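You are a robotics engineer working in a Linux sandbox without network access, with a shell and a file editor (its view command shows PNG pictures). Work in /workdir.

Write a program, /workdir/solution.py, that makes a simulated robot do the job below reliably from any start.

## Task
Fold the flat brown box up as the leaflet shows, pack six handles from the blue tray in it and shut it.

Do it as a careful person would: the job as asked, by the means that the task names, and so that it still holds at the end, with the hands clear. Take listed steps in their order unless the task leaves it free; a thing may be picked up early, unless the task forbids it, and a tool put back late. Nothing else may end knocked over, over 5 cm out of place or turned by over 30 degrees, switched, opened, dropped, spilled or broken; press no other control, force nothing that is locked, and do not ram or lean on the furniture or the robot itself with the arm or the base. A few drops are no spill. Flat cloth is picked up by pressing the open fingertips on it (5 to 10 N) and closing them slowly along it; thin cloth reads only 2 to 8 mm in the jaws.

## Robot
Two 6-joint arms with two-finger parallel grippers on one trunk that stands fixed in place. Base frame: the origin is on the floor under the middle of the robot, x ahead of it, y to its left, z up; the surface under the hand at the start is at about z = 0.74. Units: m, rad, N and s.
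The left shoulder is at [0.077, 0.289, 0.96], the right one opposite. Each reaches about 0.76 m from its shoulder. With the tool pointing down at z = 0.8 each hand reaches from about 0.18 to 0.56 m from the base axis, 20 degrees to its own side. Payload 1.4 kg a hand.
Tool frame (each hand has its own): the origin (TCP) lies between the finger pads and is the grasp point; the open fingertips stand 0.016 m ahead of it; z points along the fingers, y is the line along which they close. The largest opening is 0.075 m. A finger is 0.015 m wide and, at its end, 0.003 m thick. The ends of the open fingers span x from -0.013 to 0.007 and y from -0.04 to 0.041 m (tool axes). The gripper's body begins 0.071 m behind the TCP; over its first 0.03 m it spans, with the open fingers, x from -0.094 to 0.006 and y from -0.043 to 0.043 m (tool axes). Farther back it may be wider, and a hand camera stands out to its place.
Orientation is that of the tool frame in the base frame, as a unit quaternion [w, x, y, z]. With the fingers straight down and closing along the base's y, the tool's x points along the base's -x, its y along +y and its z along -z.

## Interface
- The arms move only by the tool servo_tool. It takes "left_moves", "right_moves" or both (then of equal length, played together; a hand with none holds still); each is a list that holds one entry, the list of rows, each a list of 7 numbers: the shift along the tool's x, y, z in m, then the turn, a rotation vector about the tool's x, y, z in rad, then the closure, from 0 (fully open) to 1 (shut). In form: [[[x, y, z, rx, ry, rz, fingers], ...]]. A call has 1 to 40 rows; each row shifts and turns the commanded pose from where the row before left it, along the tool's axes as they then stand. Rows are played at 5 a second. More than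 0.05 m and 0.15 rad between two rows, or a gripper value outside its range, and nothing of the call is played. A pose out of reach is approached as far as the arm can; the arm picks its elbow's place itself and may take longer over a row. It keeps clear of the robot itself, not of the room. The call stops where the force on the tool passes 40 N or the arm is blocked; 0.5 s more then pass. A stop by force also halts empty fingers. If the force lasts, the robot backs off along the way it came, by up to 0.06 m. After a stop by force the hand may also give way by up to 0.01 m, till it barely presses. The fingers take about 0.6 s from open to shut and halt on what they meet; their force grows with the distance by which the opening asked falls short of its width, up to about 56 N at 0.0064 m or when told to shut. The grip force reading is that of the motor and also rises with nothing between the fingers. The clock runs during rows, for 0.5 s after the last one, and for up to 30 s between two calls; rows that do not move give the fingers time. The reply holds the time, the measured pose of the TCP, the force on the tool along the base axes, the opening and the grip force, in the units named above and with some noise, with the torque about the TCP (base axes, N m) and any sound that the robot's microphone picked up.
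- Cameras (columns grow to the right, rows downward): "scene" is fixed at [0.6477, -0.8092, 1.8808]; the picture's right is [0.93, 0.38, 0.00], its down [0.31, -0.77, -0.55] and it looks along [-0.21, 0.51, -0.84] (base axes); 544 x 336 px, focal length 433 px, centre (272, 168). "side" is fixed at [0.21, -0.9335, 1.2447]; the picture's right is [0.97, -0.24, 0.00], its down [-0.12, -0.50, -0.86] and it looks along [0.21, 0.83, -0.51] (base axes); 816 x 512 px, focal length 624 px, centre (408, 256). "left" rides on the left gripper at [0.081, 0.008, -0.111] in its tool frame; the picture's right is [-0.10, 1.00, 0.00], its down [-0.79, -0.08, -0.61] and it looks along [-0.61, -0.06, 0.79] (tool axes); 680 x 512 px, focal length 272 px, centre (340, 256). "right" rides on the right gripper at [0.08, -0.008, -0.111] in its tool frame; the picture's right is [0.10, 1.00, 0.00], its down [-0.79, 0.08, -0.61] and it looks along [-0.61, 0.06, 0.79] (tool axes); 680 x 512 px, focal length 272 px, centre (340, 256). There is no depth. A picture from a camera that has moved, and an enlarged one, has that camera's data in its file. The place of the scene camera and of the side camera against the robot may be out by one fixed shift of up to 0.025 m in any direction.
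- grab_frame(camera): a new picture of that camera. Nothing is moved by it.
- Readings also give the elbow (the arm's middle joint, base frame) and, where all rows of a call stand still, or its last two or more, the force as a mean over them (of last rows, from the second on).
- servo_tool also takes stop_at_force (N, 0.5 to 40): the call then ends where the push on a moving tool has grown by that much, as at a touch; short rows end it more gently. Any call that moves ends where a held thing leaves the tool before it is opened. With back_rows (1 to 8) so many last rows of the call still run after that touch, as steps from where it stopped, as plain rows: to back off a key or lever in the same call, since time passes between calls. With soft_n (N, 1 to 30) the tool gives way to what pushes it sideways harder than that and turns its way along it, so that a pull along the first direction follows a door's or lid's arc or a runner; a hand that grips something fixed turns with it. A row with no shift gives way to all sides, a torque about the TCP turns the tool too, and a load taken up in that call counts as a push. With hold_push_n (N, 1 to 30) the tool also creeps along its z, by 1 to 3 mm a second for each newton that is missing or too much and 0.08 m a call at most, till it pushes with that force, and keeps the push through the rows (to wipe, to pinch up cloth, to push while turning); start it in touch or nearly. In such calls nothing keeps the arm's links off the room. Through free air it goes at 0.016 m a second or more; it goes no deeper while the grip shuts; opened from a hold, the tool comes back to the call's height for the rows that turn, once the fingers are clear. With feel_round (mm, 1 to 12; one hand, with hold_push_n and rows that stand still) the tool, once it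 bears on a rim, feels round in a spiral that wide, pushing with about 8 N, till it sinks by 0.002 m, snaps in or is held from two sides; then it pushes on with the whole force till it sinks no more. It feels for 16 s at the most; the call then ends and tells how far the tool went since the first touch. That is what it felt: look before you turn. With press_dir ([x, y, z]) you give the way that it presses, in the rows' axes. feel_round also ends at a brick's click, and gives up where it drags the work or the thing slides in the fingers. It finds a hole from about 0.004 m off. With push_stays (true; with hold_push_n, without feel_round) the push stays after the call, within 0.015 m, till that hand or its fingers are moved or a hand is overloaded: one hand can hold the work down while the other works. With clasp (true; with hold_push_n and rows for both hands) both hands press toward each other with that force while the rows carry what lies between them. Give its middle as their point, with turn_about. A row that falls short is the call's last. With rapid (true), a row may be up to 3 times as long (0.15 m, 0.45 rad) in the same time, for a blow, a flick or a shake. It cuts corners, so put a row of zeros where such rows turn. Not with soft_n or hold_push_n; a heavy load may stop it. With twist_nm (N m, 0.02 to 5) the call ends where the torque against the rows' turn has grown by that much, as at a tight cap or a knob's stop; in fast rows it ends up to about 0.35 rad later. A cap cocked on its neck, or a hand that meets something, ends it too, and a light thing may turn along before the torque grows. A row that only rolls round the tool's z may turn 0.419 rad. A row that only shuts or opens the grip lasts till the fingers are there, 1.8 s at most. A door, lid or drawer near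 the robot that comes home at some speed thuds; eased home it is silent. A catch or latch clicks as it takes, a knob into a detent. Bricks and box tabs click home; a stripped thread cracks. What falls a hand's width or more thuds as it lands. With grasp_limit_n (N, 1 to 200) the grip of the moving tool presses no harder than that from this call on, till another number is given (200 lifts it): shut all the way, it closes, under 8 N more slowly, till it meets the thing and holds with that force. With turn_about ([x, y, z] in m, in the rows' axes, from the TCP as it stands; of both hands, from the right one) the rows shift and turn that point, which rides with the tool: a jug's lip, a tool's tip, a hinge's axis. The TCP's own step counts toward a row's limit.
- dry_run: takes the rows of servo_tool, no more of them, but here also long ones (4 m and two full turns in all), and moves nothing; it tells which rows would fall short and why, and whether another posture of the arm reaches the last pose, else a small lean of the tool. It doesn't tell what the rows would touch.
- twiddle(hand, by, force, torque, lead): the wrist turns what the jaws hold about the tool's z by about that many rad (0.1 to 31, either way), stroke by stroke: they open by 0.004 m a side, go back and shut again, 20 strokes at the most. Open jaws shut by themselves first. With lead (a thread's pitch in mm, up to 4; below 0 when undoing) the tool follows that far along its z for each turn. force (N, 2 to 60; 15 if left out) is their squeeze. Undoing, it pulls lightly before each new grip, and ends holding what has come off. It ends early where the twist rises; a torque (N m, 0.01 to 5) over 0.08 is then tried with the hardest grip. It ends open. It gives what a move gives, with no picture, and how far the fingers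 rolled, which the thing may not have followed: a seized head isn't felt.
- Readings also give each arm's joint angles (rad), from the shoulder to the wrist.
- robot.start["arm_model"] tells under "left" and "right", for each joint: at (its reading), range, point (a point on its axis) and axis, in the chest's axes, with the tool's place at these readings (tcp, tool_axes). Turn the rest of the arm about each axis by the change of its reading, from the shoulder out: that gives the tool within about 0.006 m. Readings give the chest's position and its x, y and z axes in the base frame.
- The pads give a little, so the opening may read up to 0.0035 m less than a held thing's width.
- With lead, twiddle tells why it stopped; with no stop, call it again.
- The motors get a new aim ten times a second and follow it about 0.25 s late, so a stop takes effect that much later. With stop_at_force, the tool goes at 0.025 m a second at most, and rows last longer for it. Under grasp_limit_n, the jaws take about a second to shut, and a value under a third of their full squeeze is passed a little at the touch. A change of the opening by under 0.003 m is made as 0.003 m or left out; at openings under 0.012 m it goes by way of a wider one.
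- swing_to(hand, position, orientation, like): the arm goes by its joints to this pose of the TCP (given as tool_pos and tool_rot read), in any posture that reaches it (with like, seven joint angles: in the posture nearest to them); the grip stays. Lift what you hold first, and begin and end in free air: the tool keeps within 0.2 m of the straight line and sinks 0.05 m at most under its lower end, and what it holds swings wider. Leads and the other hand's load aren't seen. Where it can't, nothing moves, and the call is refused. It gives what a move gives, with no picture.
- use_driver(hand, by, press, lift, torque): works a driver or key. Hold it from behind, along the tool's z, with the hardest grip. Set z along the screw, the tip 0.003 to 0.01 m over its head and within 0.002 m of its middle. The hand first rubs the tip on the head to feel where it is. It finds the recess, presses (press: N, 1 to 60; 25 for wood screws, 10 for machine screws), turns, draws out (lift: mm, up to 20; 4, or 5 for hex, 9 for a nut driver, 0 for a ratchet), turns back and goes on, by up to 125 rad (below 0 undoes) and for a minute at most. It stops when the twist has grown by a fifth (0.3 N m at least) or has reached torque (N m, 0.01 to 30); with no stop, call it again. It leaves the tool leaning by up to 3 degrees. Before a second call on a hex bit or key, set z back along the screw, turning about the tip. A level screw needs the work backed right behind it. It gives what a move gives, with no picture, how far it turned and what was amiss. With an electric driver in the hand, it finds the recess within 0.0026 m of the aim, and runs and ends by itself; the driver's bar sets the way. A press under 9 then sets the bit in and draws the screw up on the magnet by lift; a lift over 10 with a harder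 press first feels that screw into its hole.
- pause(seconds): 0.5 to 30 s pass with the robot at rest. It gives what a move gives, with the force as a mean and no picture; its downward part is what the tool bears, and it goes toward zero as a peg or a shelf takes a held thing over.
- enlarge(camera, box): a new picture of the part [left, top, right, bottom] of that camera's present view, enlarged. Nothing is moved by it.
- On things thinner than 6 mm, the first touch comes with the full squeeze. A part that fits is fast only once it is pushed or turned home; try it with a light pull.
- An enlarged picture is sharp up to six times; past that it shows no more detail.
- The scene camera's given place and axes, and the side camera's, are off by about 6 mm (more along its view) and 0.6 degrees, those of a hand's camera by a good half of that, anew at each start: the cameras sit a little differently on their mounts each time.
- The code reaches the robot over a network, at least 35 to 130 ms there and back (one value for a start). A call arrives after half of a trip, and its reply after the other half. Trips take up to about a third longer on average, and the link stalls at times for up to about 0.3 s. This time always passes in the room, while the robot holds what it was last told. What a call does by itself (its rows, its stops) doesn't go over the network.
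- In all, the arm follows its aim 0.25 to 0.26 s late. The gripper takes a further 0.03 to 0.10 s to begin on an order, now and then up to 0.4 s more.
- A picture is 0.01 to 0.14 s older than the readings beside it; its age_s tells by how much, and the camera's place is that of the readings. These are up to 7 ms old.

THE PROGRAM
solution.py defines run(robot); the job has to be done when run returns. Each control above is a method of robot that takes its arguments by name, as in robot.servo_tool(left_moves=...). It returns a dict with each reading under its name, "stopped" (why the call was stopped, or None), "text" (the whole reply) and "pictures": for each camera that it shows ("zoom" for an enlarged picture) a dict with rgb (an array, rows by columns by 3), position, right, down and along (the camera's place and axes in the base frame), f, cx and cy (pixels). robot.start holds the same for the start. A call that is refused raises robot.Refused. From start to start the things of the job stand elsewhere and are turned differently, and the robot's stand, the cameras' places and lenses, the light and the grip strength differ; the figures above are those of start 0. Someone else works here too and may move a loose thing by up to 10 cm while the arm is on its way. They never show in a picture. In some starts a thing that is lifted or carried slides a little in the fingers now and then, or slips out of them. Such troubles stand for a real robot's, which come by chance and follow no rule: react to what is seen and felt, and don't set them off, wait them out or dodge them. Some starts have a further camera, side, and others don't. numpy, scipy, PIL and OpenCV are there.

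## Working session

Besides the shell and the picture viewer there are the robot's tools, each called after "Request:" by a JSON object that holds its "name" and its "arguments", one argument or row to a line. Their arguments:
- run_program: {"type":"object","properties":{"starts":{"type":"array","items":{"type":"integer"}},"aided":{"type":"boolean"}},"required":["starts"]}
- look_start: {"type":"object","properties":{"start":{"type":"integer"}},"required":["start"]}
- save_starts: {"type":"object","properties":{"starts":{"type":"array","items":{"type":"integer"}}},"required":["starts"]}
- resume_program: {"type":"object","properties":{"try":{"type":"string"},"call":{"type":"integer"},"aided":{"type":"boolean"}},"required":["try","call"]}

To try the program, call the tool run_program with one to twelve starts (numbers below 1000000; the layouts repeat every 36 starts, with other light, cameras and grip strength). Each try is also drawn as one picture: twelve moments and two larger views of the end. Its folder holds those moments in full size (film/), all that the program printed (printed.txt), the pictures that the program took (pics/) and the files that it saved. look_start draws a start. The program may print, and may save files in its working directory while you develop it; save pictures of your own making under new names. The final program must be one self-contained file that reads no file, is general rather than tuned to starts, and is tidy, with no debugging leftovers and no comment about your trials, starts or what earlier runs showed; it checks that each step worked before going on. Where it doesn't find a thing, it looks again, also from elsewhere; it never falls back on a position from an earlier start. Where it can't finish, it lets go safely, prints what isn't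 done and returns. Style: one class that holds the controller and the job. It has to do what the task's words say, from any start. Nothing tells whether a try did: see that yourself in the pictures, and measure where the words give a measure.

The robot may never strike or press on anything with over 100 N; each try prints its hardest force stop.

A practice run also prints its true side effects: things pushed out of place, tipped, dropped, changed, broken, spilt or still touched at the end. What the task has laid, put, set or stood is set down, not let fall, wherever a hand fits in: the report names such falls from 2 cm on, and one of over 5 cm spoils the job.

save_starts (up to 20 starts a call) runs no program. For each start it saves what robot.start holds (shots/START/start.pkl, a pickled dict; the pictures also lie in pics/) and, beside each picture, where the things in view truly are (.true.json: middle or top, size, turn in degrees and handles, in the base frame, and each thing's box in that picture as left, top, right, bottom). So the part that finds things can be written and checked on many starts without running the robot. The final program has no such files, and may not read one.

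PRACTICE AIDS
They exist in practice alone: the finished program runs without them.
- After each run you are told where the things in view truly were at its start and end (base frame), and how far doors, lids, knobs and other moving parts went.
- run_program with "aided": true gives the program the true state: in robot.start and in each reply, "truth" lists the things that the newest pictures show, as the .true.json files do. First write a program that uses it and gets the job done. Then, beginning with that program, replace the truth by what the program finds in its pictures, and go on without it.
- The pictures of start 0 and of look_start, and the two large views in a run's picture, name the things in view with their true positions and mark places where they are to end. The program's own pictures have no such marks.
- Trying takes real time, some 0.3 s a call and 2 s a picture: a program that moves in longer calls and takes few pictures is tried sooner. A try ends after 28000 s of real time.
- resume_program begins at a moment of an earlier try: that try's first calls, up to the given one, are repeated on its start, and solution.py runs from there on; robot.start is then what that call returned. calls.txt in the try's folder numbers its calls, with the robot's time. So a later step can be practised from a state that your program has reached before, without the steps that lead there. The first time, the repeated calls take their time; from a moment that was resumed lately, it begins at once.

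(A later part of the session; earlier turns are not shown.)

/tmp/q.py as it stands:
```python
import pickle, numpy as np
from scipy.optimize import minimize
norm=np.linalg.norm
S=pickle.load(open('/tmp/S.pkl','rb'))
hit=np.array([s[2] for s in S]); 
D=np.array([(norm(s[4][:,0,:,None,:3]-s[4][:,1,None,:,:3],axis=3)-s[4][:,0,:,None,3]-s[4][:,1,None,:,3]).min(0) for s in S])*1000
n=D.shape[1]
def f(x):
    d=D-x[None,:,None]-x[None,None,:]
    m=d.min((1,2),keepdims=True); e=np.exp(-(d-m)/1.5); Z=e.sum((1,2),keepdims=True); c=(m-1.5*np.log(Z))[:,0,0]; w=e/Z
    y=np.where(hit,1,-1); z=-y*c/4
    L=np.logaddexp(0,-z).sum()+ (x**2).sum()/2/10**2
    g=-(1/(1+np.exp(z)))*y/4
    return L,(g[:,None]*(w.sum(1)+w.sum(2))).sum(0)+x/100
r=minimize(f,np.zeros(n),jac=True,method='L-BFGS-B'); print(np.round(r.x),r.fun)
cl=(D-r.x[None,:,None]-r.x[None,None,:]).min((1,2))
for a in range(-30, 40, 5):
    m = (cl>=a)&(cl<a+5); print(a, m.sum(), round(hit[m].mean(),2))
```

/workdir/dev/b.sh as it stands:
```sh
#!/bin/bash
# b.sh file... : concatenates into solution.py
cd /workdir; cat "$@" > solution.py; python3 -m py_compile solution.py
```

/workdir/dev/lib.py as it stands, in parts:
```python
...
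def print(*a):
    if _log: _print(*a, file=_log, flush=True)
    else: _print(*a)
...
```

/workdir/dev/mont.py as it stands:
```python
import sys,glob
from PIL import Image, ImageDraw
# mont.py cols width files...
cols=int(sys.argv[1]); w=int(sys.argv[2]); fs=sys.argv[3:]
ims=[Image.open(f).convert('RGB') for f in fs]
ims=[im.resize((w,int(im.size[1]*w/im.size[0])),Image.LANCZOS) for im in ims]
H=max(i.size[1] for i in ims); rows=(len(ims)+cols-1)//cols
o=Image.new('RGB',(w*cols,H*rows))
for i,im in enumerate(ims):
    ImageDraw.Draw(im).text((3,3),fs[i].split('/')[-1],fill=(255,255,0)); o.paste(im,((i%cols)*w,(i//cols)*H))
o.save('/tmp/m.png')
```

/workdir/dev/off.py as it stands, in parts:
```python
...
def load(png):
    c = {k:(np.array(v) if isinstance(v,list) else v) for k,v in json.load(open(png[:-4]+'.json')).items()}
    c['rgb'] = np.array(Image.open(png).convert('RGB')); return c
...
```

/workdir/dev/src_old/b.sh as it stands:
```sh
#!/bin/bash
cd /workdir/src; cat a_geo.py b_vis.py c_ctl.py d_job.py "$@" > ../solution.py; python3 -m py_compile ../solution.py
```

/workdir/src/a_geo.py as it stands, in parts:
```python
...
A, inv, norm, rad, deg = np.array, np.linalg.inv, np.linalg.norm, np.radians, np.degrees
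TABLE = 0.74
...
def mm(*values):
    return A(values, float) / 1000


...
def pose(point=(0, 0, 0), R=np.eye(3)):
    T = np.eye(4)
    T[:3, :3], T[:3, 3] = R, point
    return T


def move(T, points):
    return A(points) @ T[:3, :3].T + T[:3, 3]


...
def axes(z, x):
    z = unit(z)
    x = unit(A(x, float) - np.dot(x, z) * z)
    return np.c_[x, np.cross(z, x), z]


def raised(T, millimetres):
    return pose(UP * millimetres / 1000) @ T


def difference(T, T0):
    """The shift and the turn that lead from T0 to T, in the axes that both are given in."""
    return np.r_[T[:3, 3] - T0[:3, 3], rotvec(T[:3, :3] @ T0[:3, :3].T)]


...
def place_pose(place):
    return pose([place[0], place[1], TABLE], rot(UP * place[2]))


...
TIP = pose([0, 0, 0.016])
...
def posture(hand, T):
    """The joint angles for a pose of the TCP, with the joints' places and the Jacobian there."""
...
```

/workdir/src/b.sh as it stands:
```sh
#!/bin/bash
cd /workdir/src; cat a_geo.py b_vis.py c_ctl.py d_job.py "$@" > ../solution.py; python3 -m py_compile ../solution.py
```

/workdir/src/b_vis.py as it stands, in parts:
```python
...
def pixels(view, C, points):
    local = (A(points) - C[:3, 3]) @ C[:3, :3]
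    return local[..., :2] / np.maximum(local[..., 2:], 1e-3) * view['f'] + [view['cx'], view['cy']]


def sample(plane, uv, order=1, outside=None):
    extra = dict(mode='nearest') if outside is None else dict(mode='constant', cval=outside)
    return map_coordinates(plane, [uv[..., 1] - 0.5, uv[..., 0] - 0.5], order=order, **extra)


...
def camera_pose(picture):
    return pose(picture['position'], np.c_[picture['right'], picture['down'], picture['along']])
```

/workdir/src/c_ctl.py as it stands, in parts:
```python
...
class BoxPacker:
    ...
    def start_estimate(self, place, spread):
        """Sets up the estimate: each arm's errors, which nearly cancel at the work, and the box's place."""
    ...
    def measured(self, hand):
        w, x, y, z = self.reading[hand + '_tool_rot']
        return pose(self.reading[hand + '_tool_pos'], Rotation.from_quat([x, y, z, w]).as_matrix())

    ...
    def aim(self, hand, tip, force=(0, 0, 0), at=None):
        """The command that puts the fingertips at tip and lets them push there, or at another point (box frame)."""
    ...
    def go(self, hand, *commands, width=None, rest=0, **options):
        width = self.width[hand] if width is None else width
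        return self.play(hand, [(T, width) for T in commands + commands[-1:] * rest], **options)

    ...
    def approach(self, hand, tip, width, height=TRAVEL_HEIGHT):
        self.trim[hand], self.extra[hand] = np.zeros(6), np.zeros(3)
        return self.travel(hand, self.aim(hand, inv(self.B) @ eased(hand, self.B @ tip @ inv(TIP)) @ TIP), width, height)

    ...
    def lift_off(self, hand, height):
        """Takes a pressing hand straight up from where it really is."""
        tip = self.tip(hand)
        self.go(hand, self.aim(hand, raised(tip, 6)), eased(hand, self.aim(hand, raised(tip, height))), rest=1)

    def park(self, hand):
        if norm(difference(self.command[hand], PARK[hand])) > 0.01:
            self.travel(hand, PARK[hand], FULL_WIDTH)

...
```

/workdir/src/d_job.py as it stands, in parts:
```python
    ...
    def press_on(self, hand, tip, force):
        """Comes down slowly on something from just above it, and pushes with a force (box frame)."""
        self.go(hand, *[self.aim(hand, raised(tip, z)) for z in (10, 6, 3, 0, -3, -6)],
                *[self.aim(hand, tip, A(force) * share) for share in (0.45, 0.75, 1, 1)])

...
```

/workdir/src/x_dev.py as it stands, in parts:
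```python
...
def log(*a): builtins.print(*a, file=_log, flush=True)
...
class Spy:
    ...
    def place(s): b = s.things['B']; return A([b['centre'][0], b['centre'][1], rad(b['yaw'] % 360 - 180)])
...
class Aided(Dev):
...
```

```bash
cd /workdir; python3 - <<'EOF'
import pickle, numpy as np
L=pickle.load(open('dev/lay.pkl','rb'))
for k,v in (L.items() if isinstance(L,dict) else enumerate(L)):
    print(k, {a:(np.round(b,3).tolist() if a!='H' else len(b)) for a,b in v.items()} if isinstance(v,dict) else [np.round(x,3).tolist() for x in v[:2]])
EOF
cat dev/mock.py
```

```text
0 {'place': [0.385, -0.231, 0.0], 'tray': [[0.376, 0.193, 0.74], [0.308, 0.048, 0.74], [0.544, -0.061, 0.74], [0.612, 0.084, 0.74]], 'H': 6, 'xmin': 0.251, 'xmax': 0.519, 'trayc': [0.46, 0.066, 65.0]}
1 {'place': [0.52, -0.174, -0.157], 'tray': [[0.395, 0.215, 0.74], [0.412, 0.056, 0.74], [0.671, 0.083, 0.74], [0.654, 0.242, 0.74]], 'H': 6, 'xmin': 0.362, 'xmax': 0.668, 'trayc': [0.533, 0.149, 96.0]}
2 {'place': [0.499, -0.175, -0.227], 'tray': [[0.642, 0.074, 0.74], [0.595, 0.227, 0.74], [0.346, 0.15, 0.74], [0.393, -0.003, 0.74]], 'H': 6, 'xmin': 0.326, 'xmax': 0.653, 'trayc': [0.494, 0.112, -73.0]}
3 {'place': [0.418, -0.295, 0.0], 'tray': [[0.387, -0.067, 0.74], [0.543, -0.031, 0.74], [0.485, 0.223, 0.74], [0.329, 0.187, 0.74]], 'H': 6, 'xmin': 0.284, 'xmax': 0.552, 'trayc': [0.436, 0.078, -167.0]}
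4 {'place': [0.368, -0.062, -0.314], 'tray': [[0.608, 0.181, 0.74], [0.597, 0.341, 0.74], [0.338, 0.323, 0.74], [0.349, 0.163, 0.74]], 'H': 6, 'xmin': 0.178, 'xmax': 0.528, 'trayc': [0.473, 0.252, -86.0]}
5 {'place': [0.43, -0.17, 0.0], 'tray': [[0.569, 0.095, 0.74], [0.533, 0.251, 0.74], [0.279, 0.193, 0.74], [0.315, 0.037, 0.74]], 'H': 6, 'xmin': 0.296, 'xmax': 0.564, 'trayc': [0.424, 0.144, -77.0]}
6 {'place': [0.475, -0.174, 0.332], 'tray': [[0.712, 0.045, 0.74], [0.699, 0.204, 0.74], [0.44, 0.181, 0.74], [0.453, 0.022, 0.74]], 'H': 6, 'xmin': 0.313, 'xmax': 0.669, 'trayc': [0.576, 0.113, -85.0]}
7 {'place': [0.405, -0.168, 0.227], 'tray': [[0.342, 0.195, 0.74], [0.325, 0.036, 0.74], [0.584, 0.009, 0.74], [0.601, 0.168, 0.74]], 'H': 6, 'xmin': 0.251, 'xmax': 0.578, 'trayc': [0.463, 0.102, 84.0]}
8 {'place': [0.441, -0.203, -0.244], 'tray': [[0.29, 0.133, 0.74], [0.35, -0.015, 0.74], [0.592, 0.083, 0.74], [0.532, 0.231, 0.74]], 'H': 6, 'xmin': 0.265, 'xmax': 0.596, 'trayc': [0.441, 0.108, 112.0]}
9 {'place': [0.412, -0.144, -0.401], 'tray': [[0.609, 0.129, 0.74], [0.601, 0.289, 0.74], [0.341, 0.275, 0.74], [0.349, 0.115, 0.74]], 'H': 6, 'xmin': 0.205, 'xmax': 0.578, 'trayc': [0.475, 0.202, -87.0]}
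10 {'place': [0.405, -0.232, -0.157], 'tray': [[0.398, 0.121, 0.74], [0.378, -0.038, 0.74], [0.636, -0.069, 0.74], [0.656, 0.09, 0.74]], 'H': 6, 'xmin': 0.247, 'xmax': 0.553, 'trayc': [0.517, 0.026, 83.0]}
11 {'place': [0.354, -0.103, 0.052], 'tray': [[0.503, 0.071, 0.74], [0.566, 0.218, 0.74], [0.327, 0.319, 0.74], [0.264, 0.172, 0.74]], 'H': 6, 'xmin': 0.216, 'xmax': 0.492, 'trayc': [0.415, 0.195, -113.0]}
12 {'place': [0.395, -0.096, 0.07], 'tray': [[0.618, 0.1, 0.74], [0.626, 0.26, 0.74], [0.366, 0.274, 0.74], [0.358, 0.114, 0.74]], 'H': 6, 'xmin': 0.255, 'xmax': 0.534, 'trayc': [0.492, 0.187, -93.0]}
13 {'place': [0.506, -0.15, -0.227], 'tray': [[0.705, 0.082, 0.74], [0.683, 0.24, 0.74], [0.425, 0.204, 0.74], [0.447, 0.046, 0.74]], 'H': 6, 'xmin': 0.333, 'xmax': 0.66, 'trayc': [0.565, 0.143, -82.0]}
14 {'place': [0.506, -0.101, -0.052], 'tray': [[0.699, 0.123, 0.74], [0.727, 0.28, 0.74], [0.471, 0.325, 0.74], [0.443, 0.168, 0.74]], 'H': 6, 'xmin': 0.368, 'xmax': 0.644, 'trayc': [0.585, 0.224, -100.0]}
15 {'place': [0.403, -0.123, 0.14], 'tray': [[0.545, 0.052, 0.74], [0.589, 0.206, 0.74], [0.339, 0.278, 0.74], [0.295, 0.124, 0.74]], 'H': 6, 'xmin': 0.257, 'xmax': 0.557, 'trayc': [0.442, 0.165, -106.0]}
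16 {'place': [0.447, -0.228, -0.227], 'tray': [[0.585, 0.008, 0.74], [0.596, 0.168, 0.74], [0.337, 0.186, 0.74], [0.326, 0.026, 0.74]], 'H': 6, 'xmin': 0.274, 'xmax': 0.601, 'trayc': [0.461, 0.097, -94.0]}
17 {'place': [0.473, -0.205, 0.052], 'tray': [[0.721, 0.053, 0.74], [0.699, 0.211, 0.74], [0.441, 0.175, 0.74], [0.463, 0.017, 0.74]], 'H': 6, 'xmin': 0.335, 'xmax': 0.611, 'trayc': [0.581, 0.114, -82.0]}
18 {'place': [0.377, -0.239, 0.052], 'tray': [[0.532, 0.035, 0.74], [0.519, 0.194, 0.74], [0.26, 0.171, 0.74], [0.273, 0.012, 0.74]], 'H': 6, 'xmin': 0.239, 'xmax': 0.515, 'trayc': [0.396, 0.103, -85.0]}
19 {'place': [0.409, -0.238, 0.384], 'tray': [[0.375, 0.214, 0.74], [0.339, 0.058, 0.74], [0.593, -0.0, 0.74], [0.629, 0.156, 0.74]], 'H': 6, 'xmin': 0.244, 'xmax': 0.612, 'trayc': [0.484, 0.107, 77.0]}
import sys,os,pickle
os.chdir('/tmp'); exec(open('/workdir/solution.py').read())
log=print
L=pickle.load(open('/workdir/dev/lay.pkl','rb'))
class Fake:
    Refused=Exception
    def __init__(s,i): s.start=pickle.load(open('/workdir/shots/%d/start.pkl'%i,'rb')); s.r=dict(s.start,stopped=None,text=''); s.n=s.rows=0; s.low=2.2
    def servo_tool(s,**k):
        s.n+=1
        for h in HANDS:
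            for row in k.get(h+'_moves',[[]])[0]:
                w,x,y,z=s.r[h+'_tool_rot']; T=pose(s.r[h+'_tool_pos'],Rotation.from_quat([x,y,z,w]).as_matrix())@pose(row[:3],rot(row[3:6])); s.rows+=1
                assert norm(row[:3])<=.05 and norm(row[3:6])<=.15
                r=posture(h,T)['room']
                if r<-0.1: s.bad=min(getattr(s,'bad',0),r)
                s.r[h+'_tool_pos']=T[:3,3]; s.r[h+'_tool_rot']=np.roll(Rotation.from_matrix(T[:3,:3]).as_quat(),1); s.r[h+'_finger_gap']=max(s.low,75*(1-row[6]))/1000
        return dict(s.r)
    def pause(s,**k): return dict(s.r)
class Mock(BoxPacker):
    def note(s,tag,hand=None,*w):
        if getattr(s.robot,'bad',0): print('   OUT',s.step,tag,round(s.robot.bad,2)); s.robot.bad=0
        if tag=='choose':
            r,f=float(w[1].split()[1]),float(w[1].split()[3])
            if r<0.14 or f<3 or V: print('  ',s.step,hand,*w)
        elif tag in('arrange','tight'): print('  ',s.step,tag,*w)
        elif tag=='plan' and (V or w[-1][[0,2]].min()<.14 or w[-1][[1,3]].min()<.001): print('  ',*w)
    def repeat(s,f,t,done,step,*a): s.step=step.__name__+' '+str(a[0] if a and isinstance(a[0],str) else ''); super().repeat(f,t,done,step,*a)
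    def stroke(s,name,limit,later): super().stroke(name,limit,later); s.angles[name]=min(90 if limit>120 else 55,s.angles[name]+46)
    def look(s,*a,**k): pass
    def survey(s):
        l=s.l; P=MAP[...,:2].astype(np.float32); free=np.ones(MAP.shape[:2],np.uint8); cell=lambda Q: np.int32(((Q[:,:2]-MAP[0,0,:2])/MAP_STEP)[:,::-1])
        cv2.fillConvexPoly(free,cell(l['tray']),0); free[(MAP[...,0]>l['xmax']+0.012)&(MAP[...,1]<0.02)]=0; free[MAP[...,1]<-0.62]=0
        s.table_edge=l['place'][0]-0.14; s.free=(cv2.distanceTransform(free,2,5)-cv2.distanceTransform(1-free,2,5))*MAP_STEP; s.park('left')
    def see_handles(s,hand): return s.H
    def contents(s,hand): s.step='pack'; return s.done,[]
    def search_handles(s): return sorted(s.H,key=lambda h:h[0])
    def pack_handle(s,h,slot): s.done.append(np.r_[move(s.B,mm(*slot,17)),0]); s.robot.low=26; r=super().pack_handle(h,slot); s.robot.low=2.2; return r
V=len(sys.argv)>2
for i in eval(sys.argv[1]):
    r=Fake(i); d=Mock(r); d.l=L[i]; d.step='cal'; d.done=[]; d.H=[np.r_[h[:3],rad(h[3]%180-90)] for h in L[i]['H']]; print(i,np.round(L[i]['place']*[1000,1000,57.3]))
    t=time.time(); d.start_estimate(L[i]['place'],[.002,.002,.01]); d.park('left'); d.calibrate(); d.survey(); d.fold(); d.pack(); r.low=2; d.shut(); d.clear(); print('   calls',r.n,'rows',r.rows,'%.0f s'%(time.time()-t),flush=True)
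```

```bash
cd /workdir; cat > src/e7.py <<'EOF'
@guard
def run(robot):
    d = Aided(robot); d.start_estimate(d.robot.place(), [0.002, 0.002, 0.01]); d.park('right')
    for (u, v), lean, heading, fh in (((-45, 55), 0.25, 180, 0), ((-45, 55), 0.65, 180, 0), ((45, 55), 0.65, 90, 0), ((-45, 150), 0.3, 135, 0), ((45, 55), 0.65, 180, 0.25), ((-45, 150), 0.0, 180, 0.45)):
        R = axes([0, -lean, -1], [np.cos(rad(heading)), np.sin(rad(heading)), 0])
        tip = pose(mm(u, v, 2.8 + 6 * abs(R[2, 0]) + 2.6 * abs(R[2, 1])), R)
        log('--', u, v, lean, heading, fh, 'room %.2f' % posture('left', d.B @ tip @ inv(TIP))['room'])
        if posture('left', d.B @ tip @ inv(TIP))['room'] < 0.1: continue
        d.approach('left', raised(tip, 40), 0); d.press_on('left', tip, [0, -8 * fh, -8]); last = ''
        for f in np.arange(9.5, 30, 1.5):
            cmd = d.aim('left', tip, [0, -f * fh, -f]); ok = d.go('left', cmd, rest=2)
            e = difference(cmd, d.measured('left')); dq = posture('left', cmd)['q'] - posture('left', d.measured('left'))['q']
            line = '%.1f pos %.0f ang %.3f dq %s F %s tip %s' % (f, norm(e[:3]) * 1000, norm(e[3:]), np.round(dq, 2), d.reading['left_wrist_force'], np.round(d.tip('left')[:3, 3] * 1000))
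            if not ok: break
            last = line
        log(last); log(line, ok, d.reading['stopped']); d.lift_off('left', 60)
EOF
bash src/b.sh x_dev.py e7.py
```

```text
(no output)
```

Request:
{"name": "run_program", "arguments": {
  "starts": [5],
  "aided": true
}}

```text
start 5: the program ran to its end; ended at 123 s after 83 calls; force stops 0; side effects: none; picture: runs/066_start5/film.png
truly, at the start (base frame, m): flat brown box middle [0.43, -0.17, 0.741], turned 180.0 degrees; handle middle [0.514, 0.126, 0.757], turned -80.0 degrees; flat brown box inside top [0.43, -0.172, 0.743], turned 180.0 degrees; handle middle [0.333, 0.162, 0.757], turned -74.0 degrees; handle middle [0.499, 0.197, 0.757], turned -70.0 degrees; handle middle [0.416, 0.179, 0.757], turned -81.0 degrees; handle middle [0.431, 0.109, 0.757], turned -73.0 degrees; handle middle [0.348, 0.091, 0.757], turned -84.0 degrees; flat brown box right front ear middle [0.32, -0.067, 0.741], turned to -0.0 degrees (shut 90.0, open 0.0); flat brown box right side middle [0.319, -0.17, 0.741], turned to 0.0 degrees (shut 90.0, open 0.0); flat brown box front wall middle [0.43, -0.069, 0.741], turned to -0.0 degrees (shut 90.0, open 0.0); flat brown box wall top middle [0.43, -0.042, 0.741], turned to -0.0 degrees (shut 90.0, open 0.0); flat brown box inner wall middle [0.43, -0.015, 0.741], turned to 0.0 degrees (shut 90.0, open 0.0); flat brown box right back ear middle [0.319, -0.27, 0.741], turned to 0.0 degrees (shut 90.0, open 0.0); flat brown box back wall middle [0.43, -0.271, 0.741], turned to -0.0 degrees (shut 90.0, open 0.0); flat brown box left front ear middle [0.541, -0.068, 0.741], turned to -0.0 degrees (shut 90.0, open 0.0)
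truly, at the end (base frame, m): flat brown box middle [0.429, -0.171, 0.742], turned -180.0 degrees; handle middle [0.514, 0.126, 0.757], turned -80.0 degrees; flat brown box inside top [0.429, -0.172, 0.743], turned -180.0 degrees; handle middle [0.333, 0.162, 0.757], turned -74.0 degrees; handle middle [0.499, 0.197, 0.757], turned -70.0 degrees; handle middle [0.416, 0.179, 0.757], turned -81.0 degrees; handle middle [0.431, 0.109, 0.757], turned -73.0 degrees; handle middle [0.348, 0.091, 0.757], turned -84.0 degrees; flat brown box inner wall middle [0.429, -0.016, 0.742], turned to 0.1 degrees (shut 90.0, open 0.0); flat brown box wall top middle [0.429, -0.043, 0.742], turned to -0.1 degrees (shut 90.0, open 0.0); flat brown box front wall middle [0.429, -0.07, 0.742], turned to -0.1 degrees (shut 90.0, open 0.0); flat brown box right front ear middle [0.319, -0.068, 0.742], turned to 0.0 degrees (shut 90.0, open 0.0); flat brown box left front ear middle [0.54, -0.068, 0.742], turned to 0.0 degrees (shut 90.0, open 0.0); blue tray middle [0.423, 0.144, 0.746], turned -78.0 degrees; flat brown box right side middle [0.319, -0.171, 0.742], turned to 0.0 degrees (shut 90.0, open 0.0); flat brown box left side middle [0.54, -0.171, 0.742], turned to 0.0 degrees (shut 90.0, open 0.0)
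truly, parts that move: flat brown box right front ear turns from 90 (shut) to 0 (open) degrees: -0 at the start, -0 to -0 on the way, 0 at the end; flat brown box right side turns from 90 (shut) to 0 (open) degrees: 0 at the start, 0 to 0 on the way, 0 at the end; flat brown box front wall turns from 90 (shut) to 0 (open) degrees: -0 at the start, -0.1 to -0 on the way, -0.1 at the end; flat brown box wall top turns from 90 (shut) to 0 (open) degrees: -0 at the start, -0.1 to -0 on the way, -0.1 at the end; flat brown box inner wall turns from 90 (shut) to 0 (open) degrees: 0 at the start, 0 to 0.1 on the way, 0.1 at the end; flat brown box right back ear turns from 90 (shut) to 0 (open) degrees: 0 at the start, 0 to 0 on the way, 0 at the end; flat brown box back wall turns from 90 (shut) to 0 (open) degrees: -0 at the start, -0 to -0 on the way, -0 at the end; flat brown box left front ear turns from 90 (shut) to 0 (open) degrees: -0 at the start, -0 to -0 on the way, 0 at the end
```

```bash
cd /workdir; cat runs/066_start5/log.txt | cut -c1-200
```

```text
-- -45 55 0.25 180 0 room 0.20
29.0 pos 133 ang 0.339 dq [0.   0.17 0.07 0.05 0.16 0.03] F [-0.1, -2.2, 25.2] tip [-48.  59.  -6.]
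29.0 pos 133 ang 0.339 dq [0.   0.17 0.07 0.05 0.16 0.03] F [-0.1, -2.2, 25.2] tip [-48.  59.  -6.] True None
-- -45 55 0.65 180 0 room 0.64
   NOTE 34 stopped in row 3 (left hand): the arm was blocked (hand on something outside); the commanded pose is now the measured one
27.5 pos 159 ang 0.456 dq [0.01 0.16 0.09 0.15 0.24 0.06] F [-0.2, -1.3, 25.7] tip [-50.  60.  -3.]
29.0 pos 180 ang 0.530 dq [0.   0.19 0.08 0.19 0.3  0.08] F [-2.1, 2.1, 2.1] tip [-50.  52.   9.] False stopped in row 3 (left hand): the arm was blocked (hand on something outside); the commanded pos
-- 45 55 0.65 90 0 room 0.16
   NOTE 48 stopped in row 3 (left hand): the arm was blocked (hand on something outside); the commanded pose is now the measured one
23.0 pos 144 ang 0.392 dq [ 0.01  0.16  0.07  0.15  0.08 -0.01] F [-0.6, -0.9, 19.5] tip [39. 60. -4.]
24.5 pos 164 ang 0.450 dq [ 0.01  0.18  0.08  0.18  0.1  -0.01] F [-3.8, 2.8, 0.1] tip [42. 54.  5.] False stopped in row 3 (left hand): the arm was blocked (hand on something outside); the commanded 
-- -45 150 0.3 135 0 room 0.67
29.0 pos 100 ang 0.249 dq [0.01 0.14 0.07 0.02 0.09 0.03] F [0.7, -2.4, 24.4] tip [-48. 152.  -4.]
29.0 pos 100 ang 0.249 dq [0.01 0.14 0.07 0.02 0.09 0.03] F [0.7, -2.4, 24.4] tip [-48. 152.  -4.] True None
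-- 45 55 0.65 180 0.25 room 0.04
-- -45 150 0.0 180 0.45 room 0.37
29.0 pos 75 ang 0.141 dq [-0.04  0.12  0.04 -0.27 -0.08 -0.05] F [1.2, 8.4, 24.3] tip [-44. 138.  -4.]
29.0 pos 75 ang 0.141 dq [-0.04  0.12  0.04 -0.27 -0.08 -0.05] F [1.2, 8.4, 24.3] tip [-44. 138.  -4.] True None
```

```bash
cd /workdir; ls runs/064_start2/pics | head -40 | tr '\n' ' '; python3 dev/mont.py 5 380 $(for i in 0 1 2 3 4 5 6 7 8 9 10 11 12 13 14 15 16 17 18 19; do echo shots/$i/pics/000_right.png; done)
```

```text
000_left.json 000_left.png 000_right.json 000_right.png 000_scene.json 000_scene.png 000_side.json 000_side.png 004_right.json 004_right.png 006_right.json 006_right.png 009_right.json 009_right.png 013_left.json 013_left.png 015_left.json 015_left.png 019_right.json 019_right.png 021_right.json 021_right.png 024_right.json 024_right.png 026_left.json 026_left.png 030_right.json 030_right.png 032_right.json 032_right.png 035_right.json 035_right.png 037_left.json 037_left.png 041_right.json 041_right.png 054_right.json 054_right.png 061_zoom.json 061_zoom.png 
```

View /tmp/m.png

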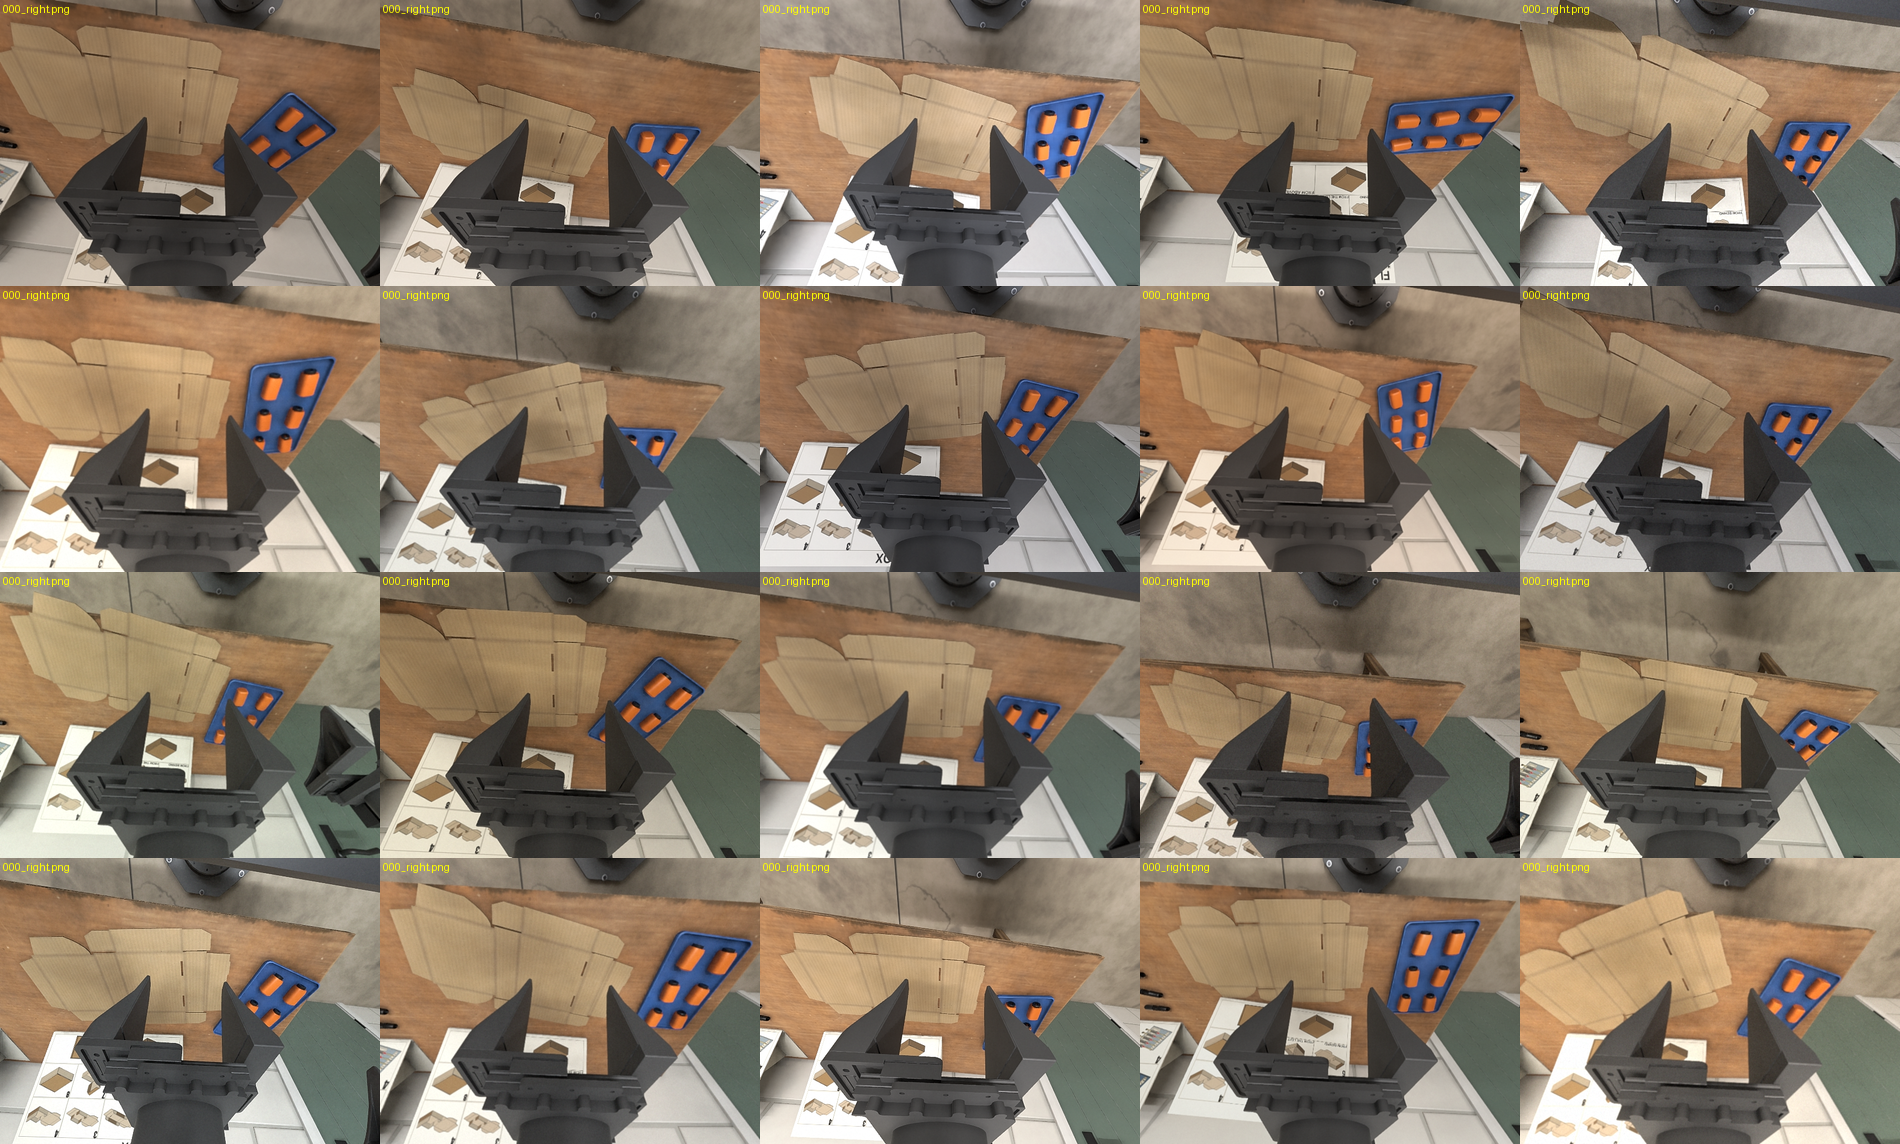

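```bash
cd /workdir; cat > /tmp/p.py <<'EOF'
import pickle
exec(open('/workdir/src/a_geo.py').read()); exec(open('/workdir/src/b_vis.py').read())
L=pickle.load(open('/workdir/dev/lay.pkl','rb'))
MAP = np.stack(np.meshgrid(np.arange(0.1, 0.8, .005), np.arange(-0.4, -0.0, .005), TABLE, indexing='ij'), -1)[:, :, 0]
for i in range(20):
    st=pickle.load(open('/workdir/shots/%d/start.pkl'%i,'rb')); p=st['pictures']['right']; C=camera_pose(p); rgb=cv2.GaussianBlur(p['rgb'].astype(np.float32),(0,0),1)
    sat=(rgb[...,0]-rgb[...,2])/(rgb[...,0]+1); B=place_pose(L[i]['place'])
    card=np.median(sample(sat,pixels(p,C,move(B,A([(u,v,0) for u in np.linspace(-.07,0,8) for v in np.linspace(-.1,.1,8)])))))
    S=sample(sat,pixels(p,C,MAP),0,np.nan); xs=MAP[:,0,0]
    share=np.nanmean(np.where(np.isnan(S),np.nan,S>0.8*card),1); e=xs[np.argmax(share>0.6)]
    fl=S[xs<e-0.015]; tb=S[(xs>e+0.015)&(xs<e+0.03)]
    print(i,'x %.3f card %.2f edge %.3f d %.3f'%(L[i]['place'][0],card,e,L[i]['place'][0]-e),'floor',np.round(np.nanpercentile(fl,[50,95])/card,2),'table',np.round(np.nanpercentile(tb,[5,50])/card,2))
EOF
python3 /tmp/p.py 2>/dev/null
```

```text
0 x 0.385 card 0.41 edge 0.225 d 0.160 floor [0.51 0.75] table [0.94 1.11]
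1 x 0.520 card 0.40 edge 0.260 d 0.260 floor [0.58 0.76] table [1.09 1.24]
2 x 0.499 card 0.30 edge 0.335 d 0.164 floor [0.47 0.62] table [1.02 1.25]
3 x 0.418 card 0.38 edge 0.220 d 0.198 floor [0.52 0.55] table [1.06 1.13]
4 x 0.368 card 0.33 edge 0.220 d 0.148 floor [0.53 1.21] table [0.96 1.03]
5 x 0.430 card 0.41 edge 0.225 d 0.205 floor [0.44 0.62] table [1.07 1.18]
6 x 0.475 card 0.34 edge 0.325 d 0.150 floor [0.52 0.69] table [0.96 1.23]
7 x 0.405 card 0.33 edge 0.225 d 0.180 floor [0.38 0.52] table [1.11 1.19]
8 x 0.441 card 0.44 edge 0.285 d 0.156 floor [0.65 0.7 ] table [0.97 1.11]
9 x 0.412 card 0.35 edge 0.210 d 0.202 floor [0.51 0.75] table [0.94 1.12]
10 x 0.405 card 0.36 edge 0.260 d 0.145 floor [0.54 0.64] table [0.94 0.98]
11 x 0.354 card 0.41 edge 0.225 d 0.129 floor [0.62 0.66] table [0.97 1.01]
12 x 0.395 card 0.35 edge 0.225 d 0.170 floor [0.51 0.55] table [1.14 1.32]
13 x 0.506 card 0.39 edge 0.320 d 0.186 floor [0.59 0.7 ] table [1.11 1.21]
14 x 0.506 card 0.39 edge 0.360 d 0.146 floor [0.61 0.7 ] table [0.93 0.97]
15 x 0.403 card 0.33 edge 0.225 d 0.178 floor [0.47 0.53] table [1.13 1.31]
16 x 0.447 card 0.36 edge 0.285 d 0.162 floor [0.52 0.63] table [0.96 1.18]
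17 x 0.473 card 0.37 edge 0.310 d 0.163 floor [0.59 0.75] table [0.94 1.  ]
18 x 0.377 card 0.37 edge 0.245 d 0.132 floor [0.5  0.61] table [0.95 1.08]
19 x 0.409 card 0.41 edge 0.280 d 0.129 floor [0.62 0.78] table [0.96 1.  ]
```

```bash
cd /workdir; cat >> /tmp/q.py <<'EOF'
for name,x in (('a',np.r_[np.zeros(21),np.full(n-21,10)]),('b',np.r_[np.full(15,-4),4,4,4,0,0,-8,np.full(n-21,10)]),('c',np.r_[np.full(15,-3),np.full(3,4),np.full(3,-5),np.full(n-21,12)])):
    cl=(D-x[None,:,None]-x[None,None,:]).min((1,2))
    print(name,[(a,int(m.sum()),round(float(hit[m].mean()),2)) for a in range(-15,25,5) for m in [(cl>=a)&(cl<a+5)]])
EOF
python3 /tmp/q.py | tail -3
```

```text
a [(-15, 72, 0.62), (-10, 67, 0.39), (-5, 78, 0.33), (0, 70, 0.13), (5, 66, 0.09), (10, 54, 0.0), (15, 55, 0.02), (20, 51, 0.02)]
b [(-15, 53, 0.83), (-10, 57, 0.68), (-5, 70, 0.4), (0, 62, 0.21), (5, 69, 0.09), (10, 68, 0.04), (15, 53, 0.02), (20, 52, 0.02)]
c [(-15, 61, 0.72), (-10, 62, 0.55), (-5, 75, 0.24), (0, 56, 0.16), (5, 71, 0.03), (10, 62, 0.03), (15, 51, 0.02), (20, 36, 0.03)]
```

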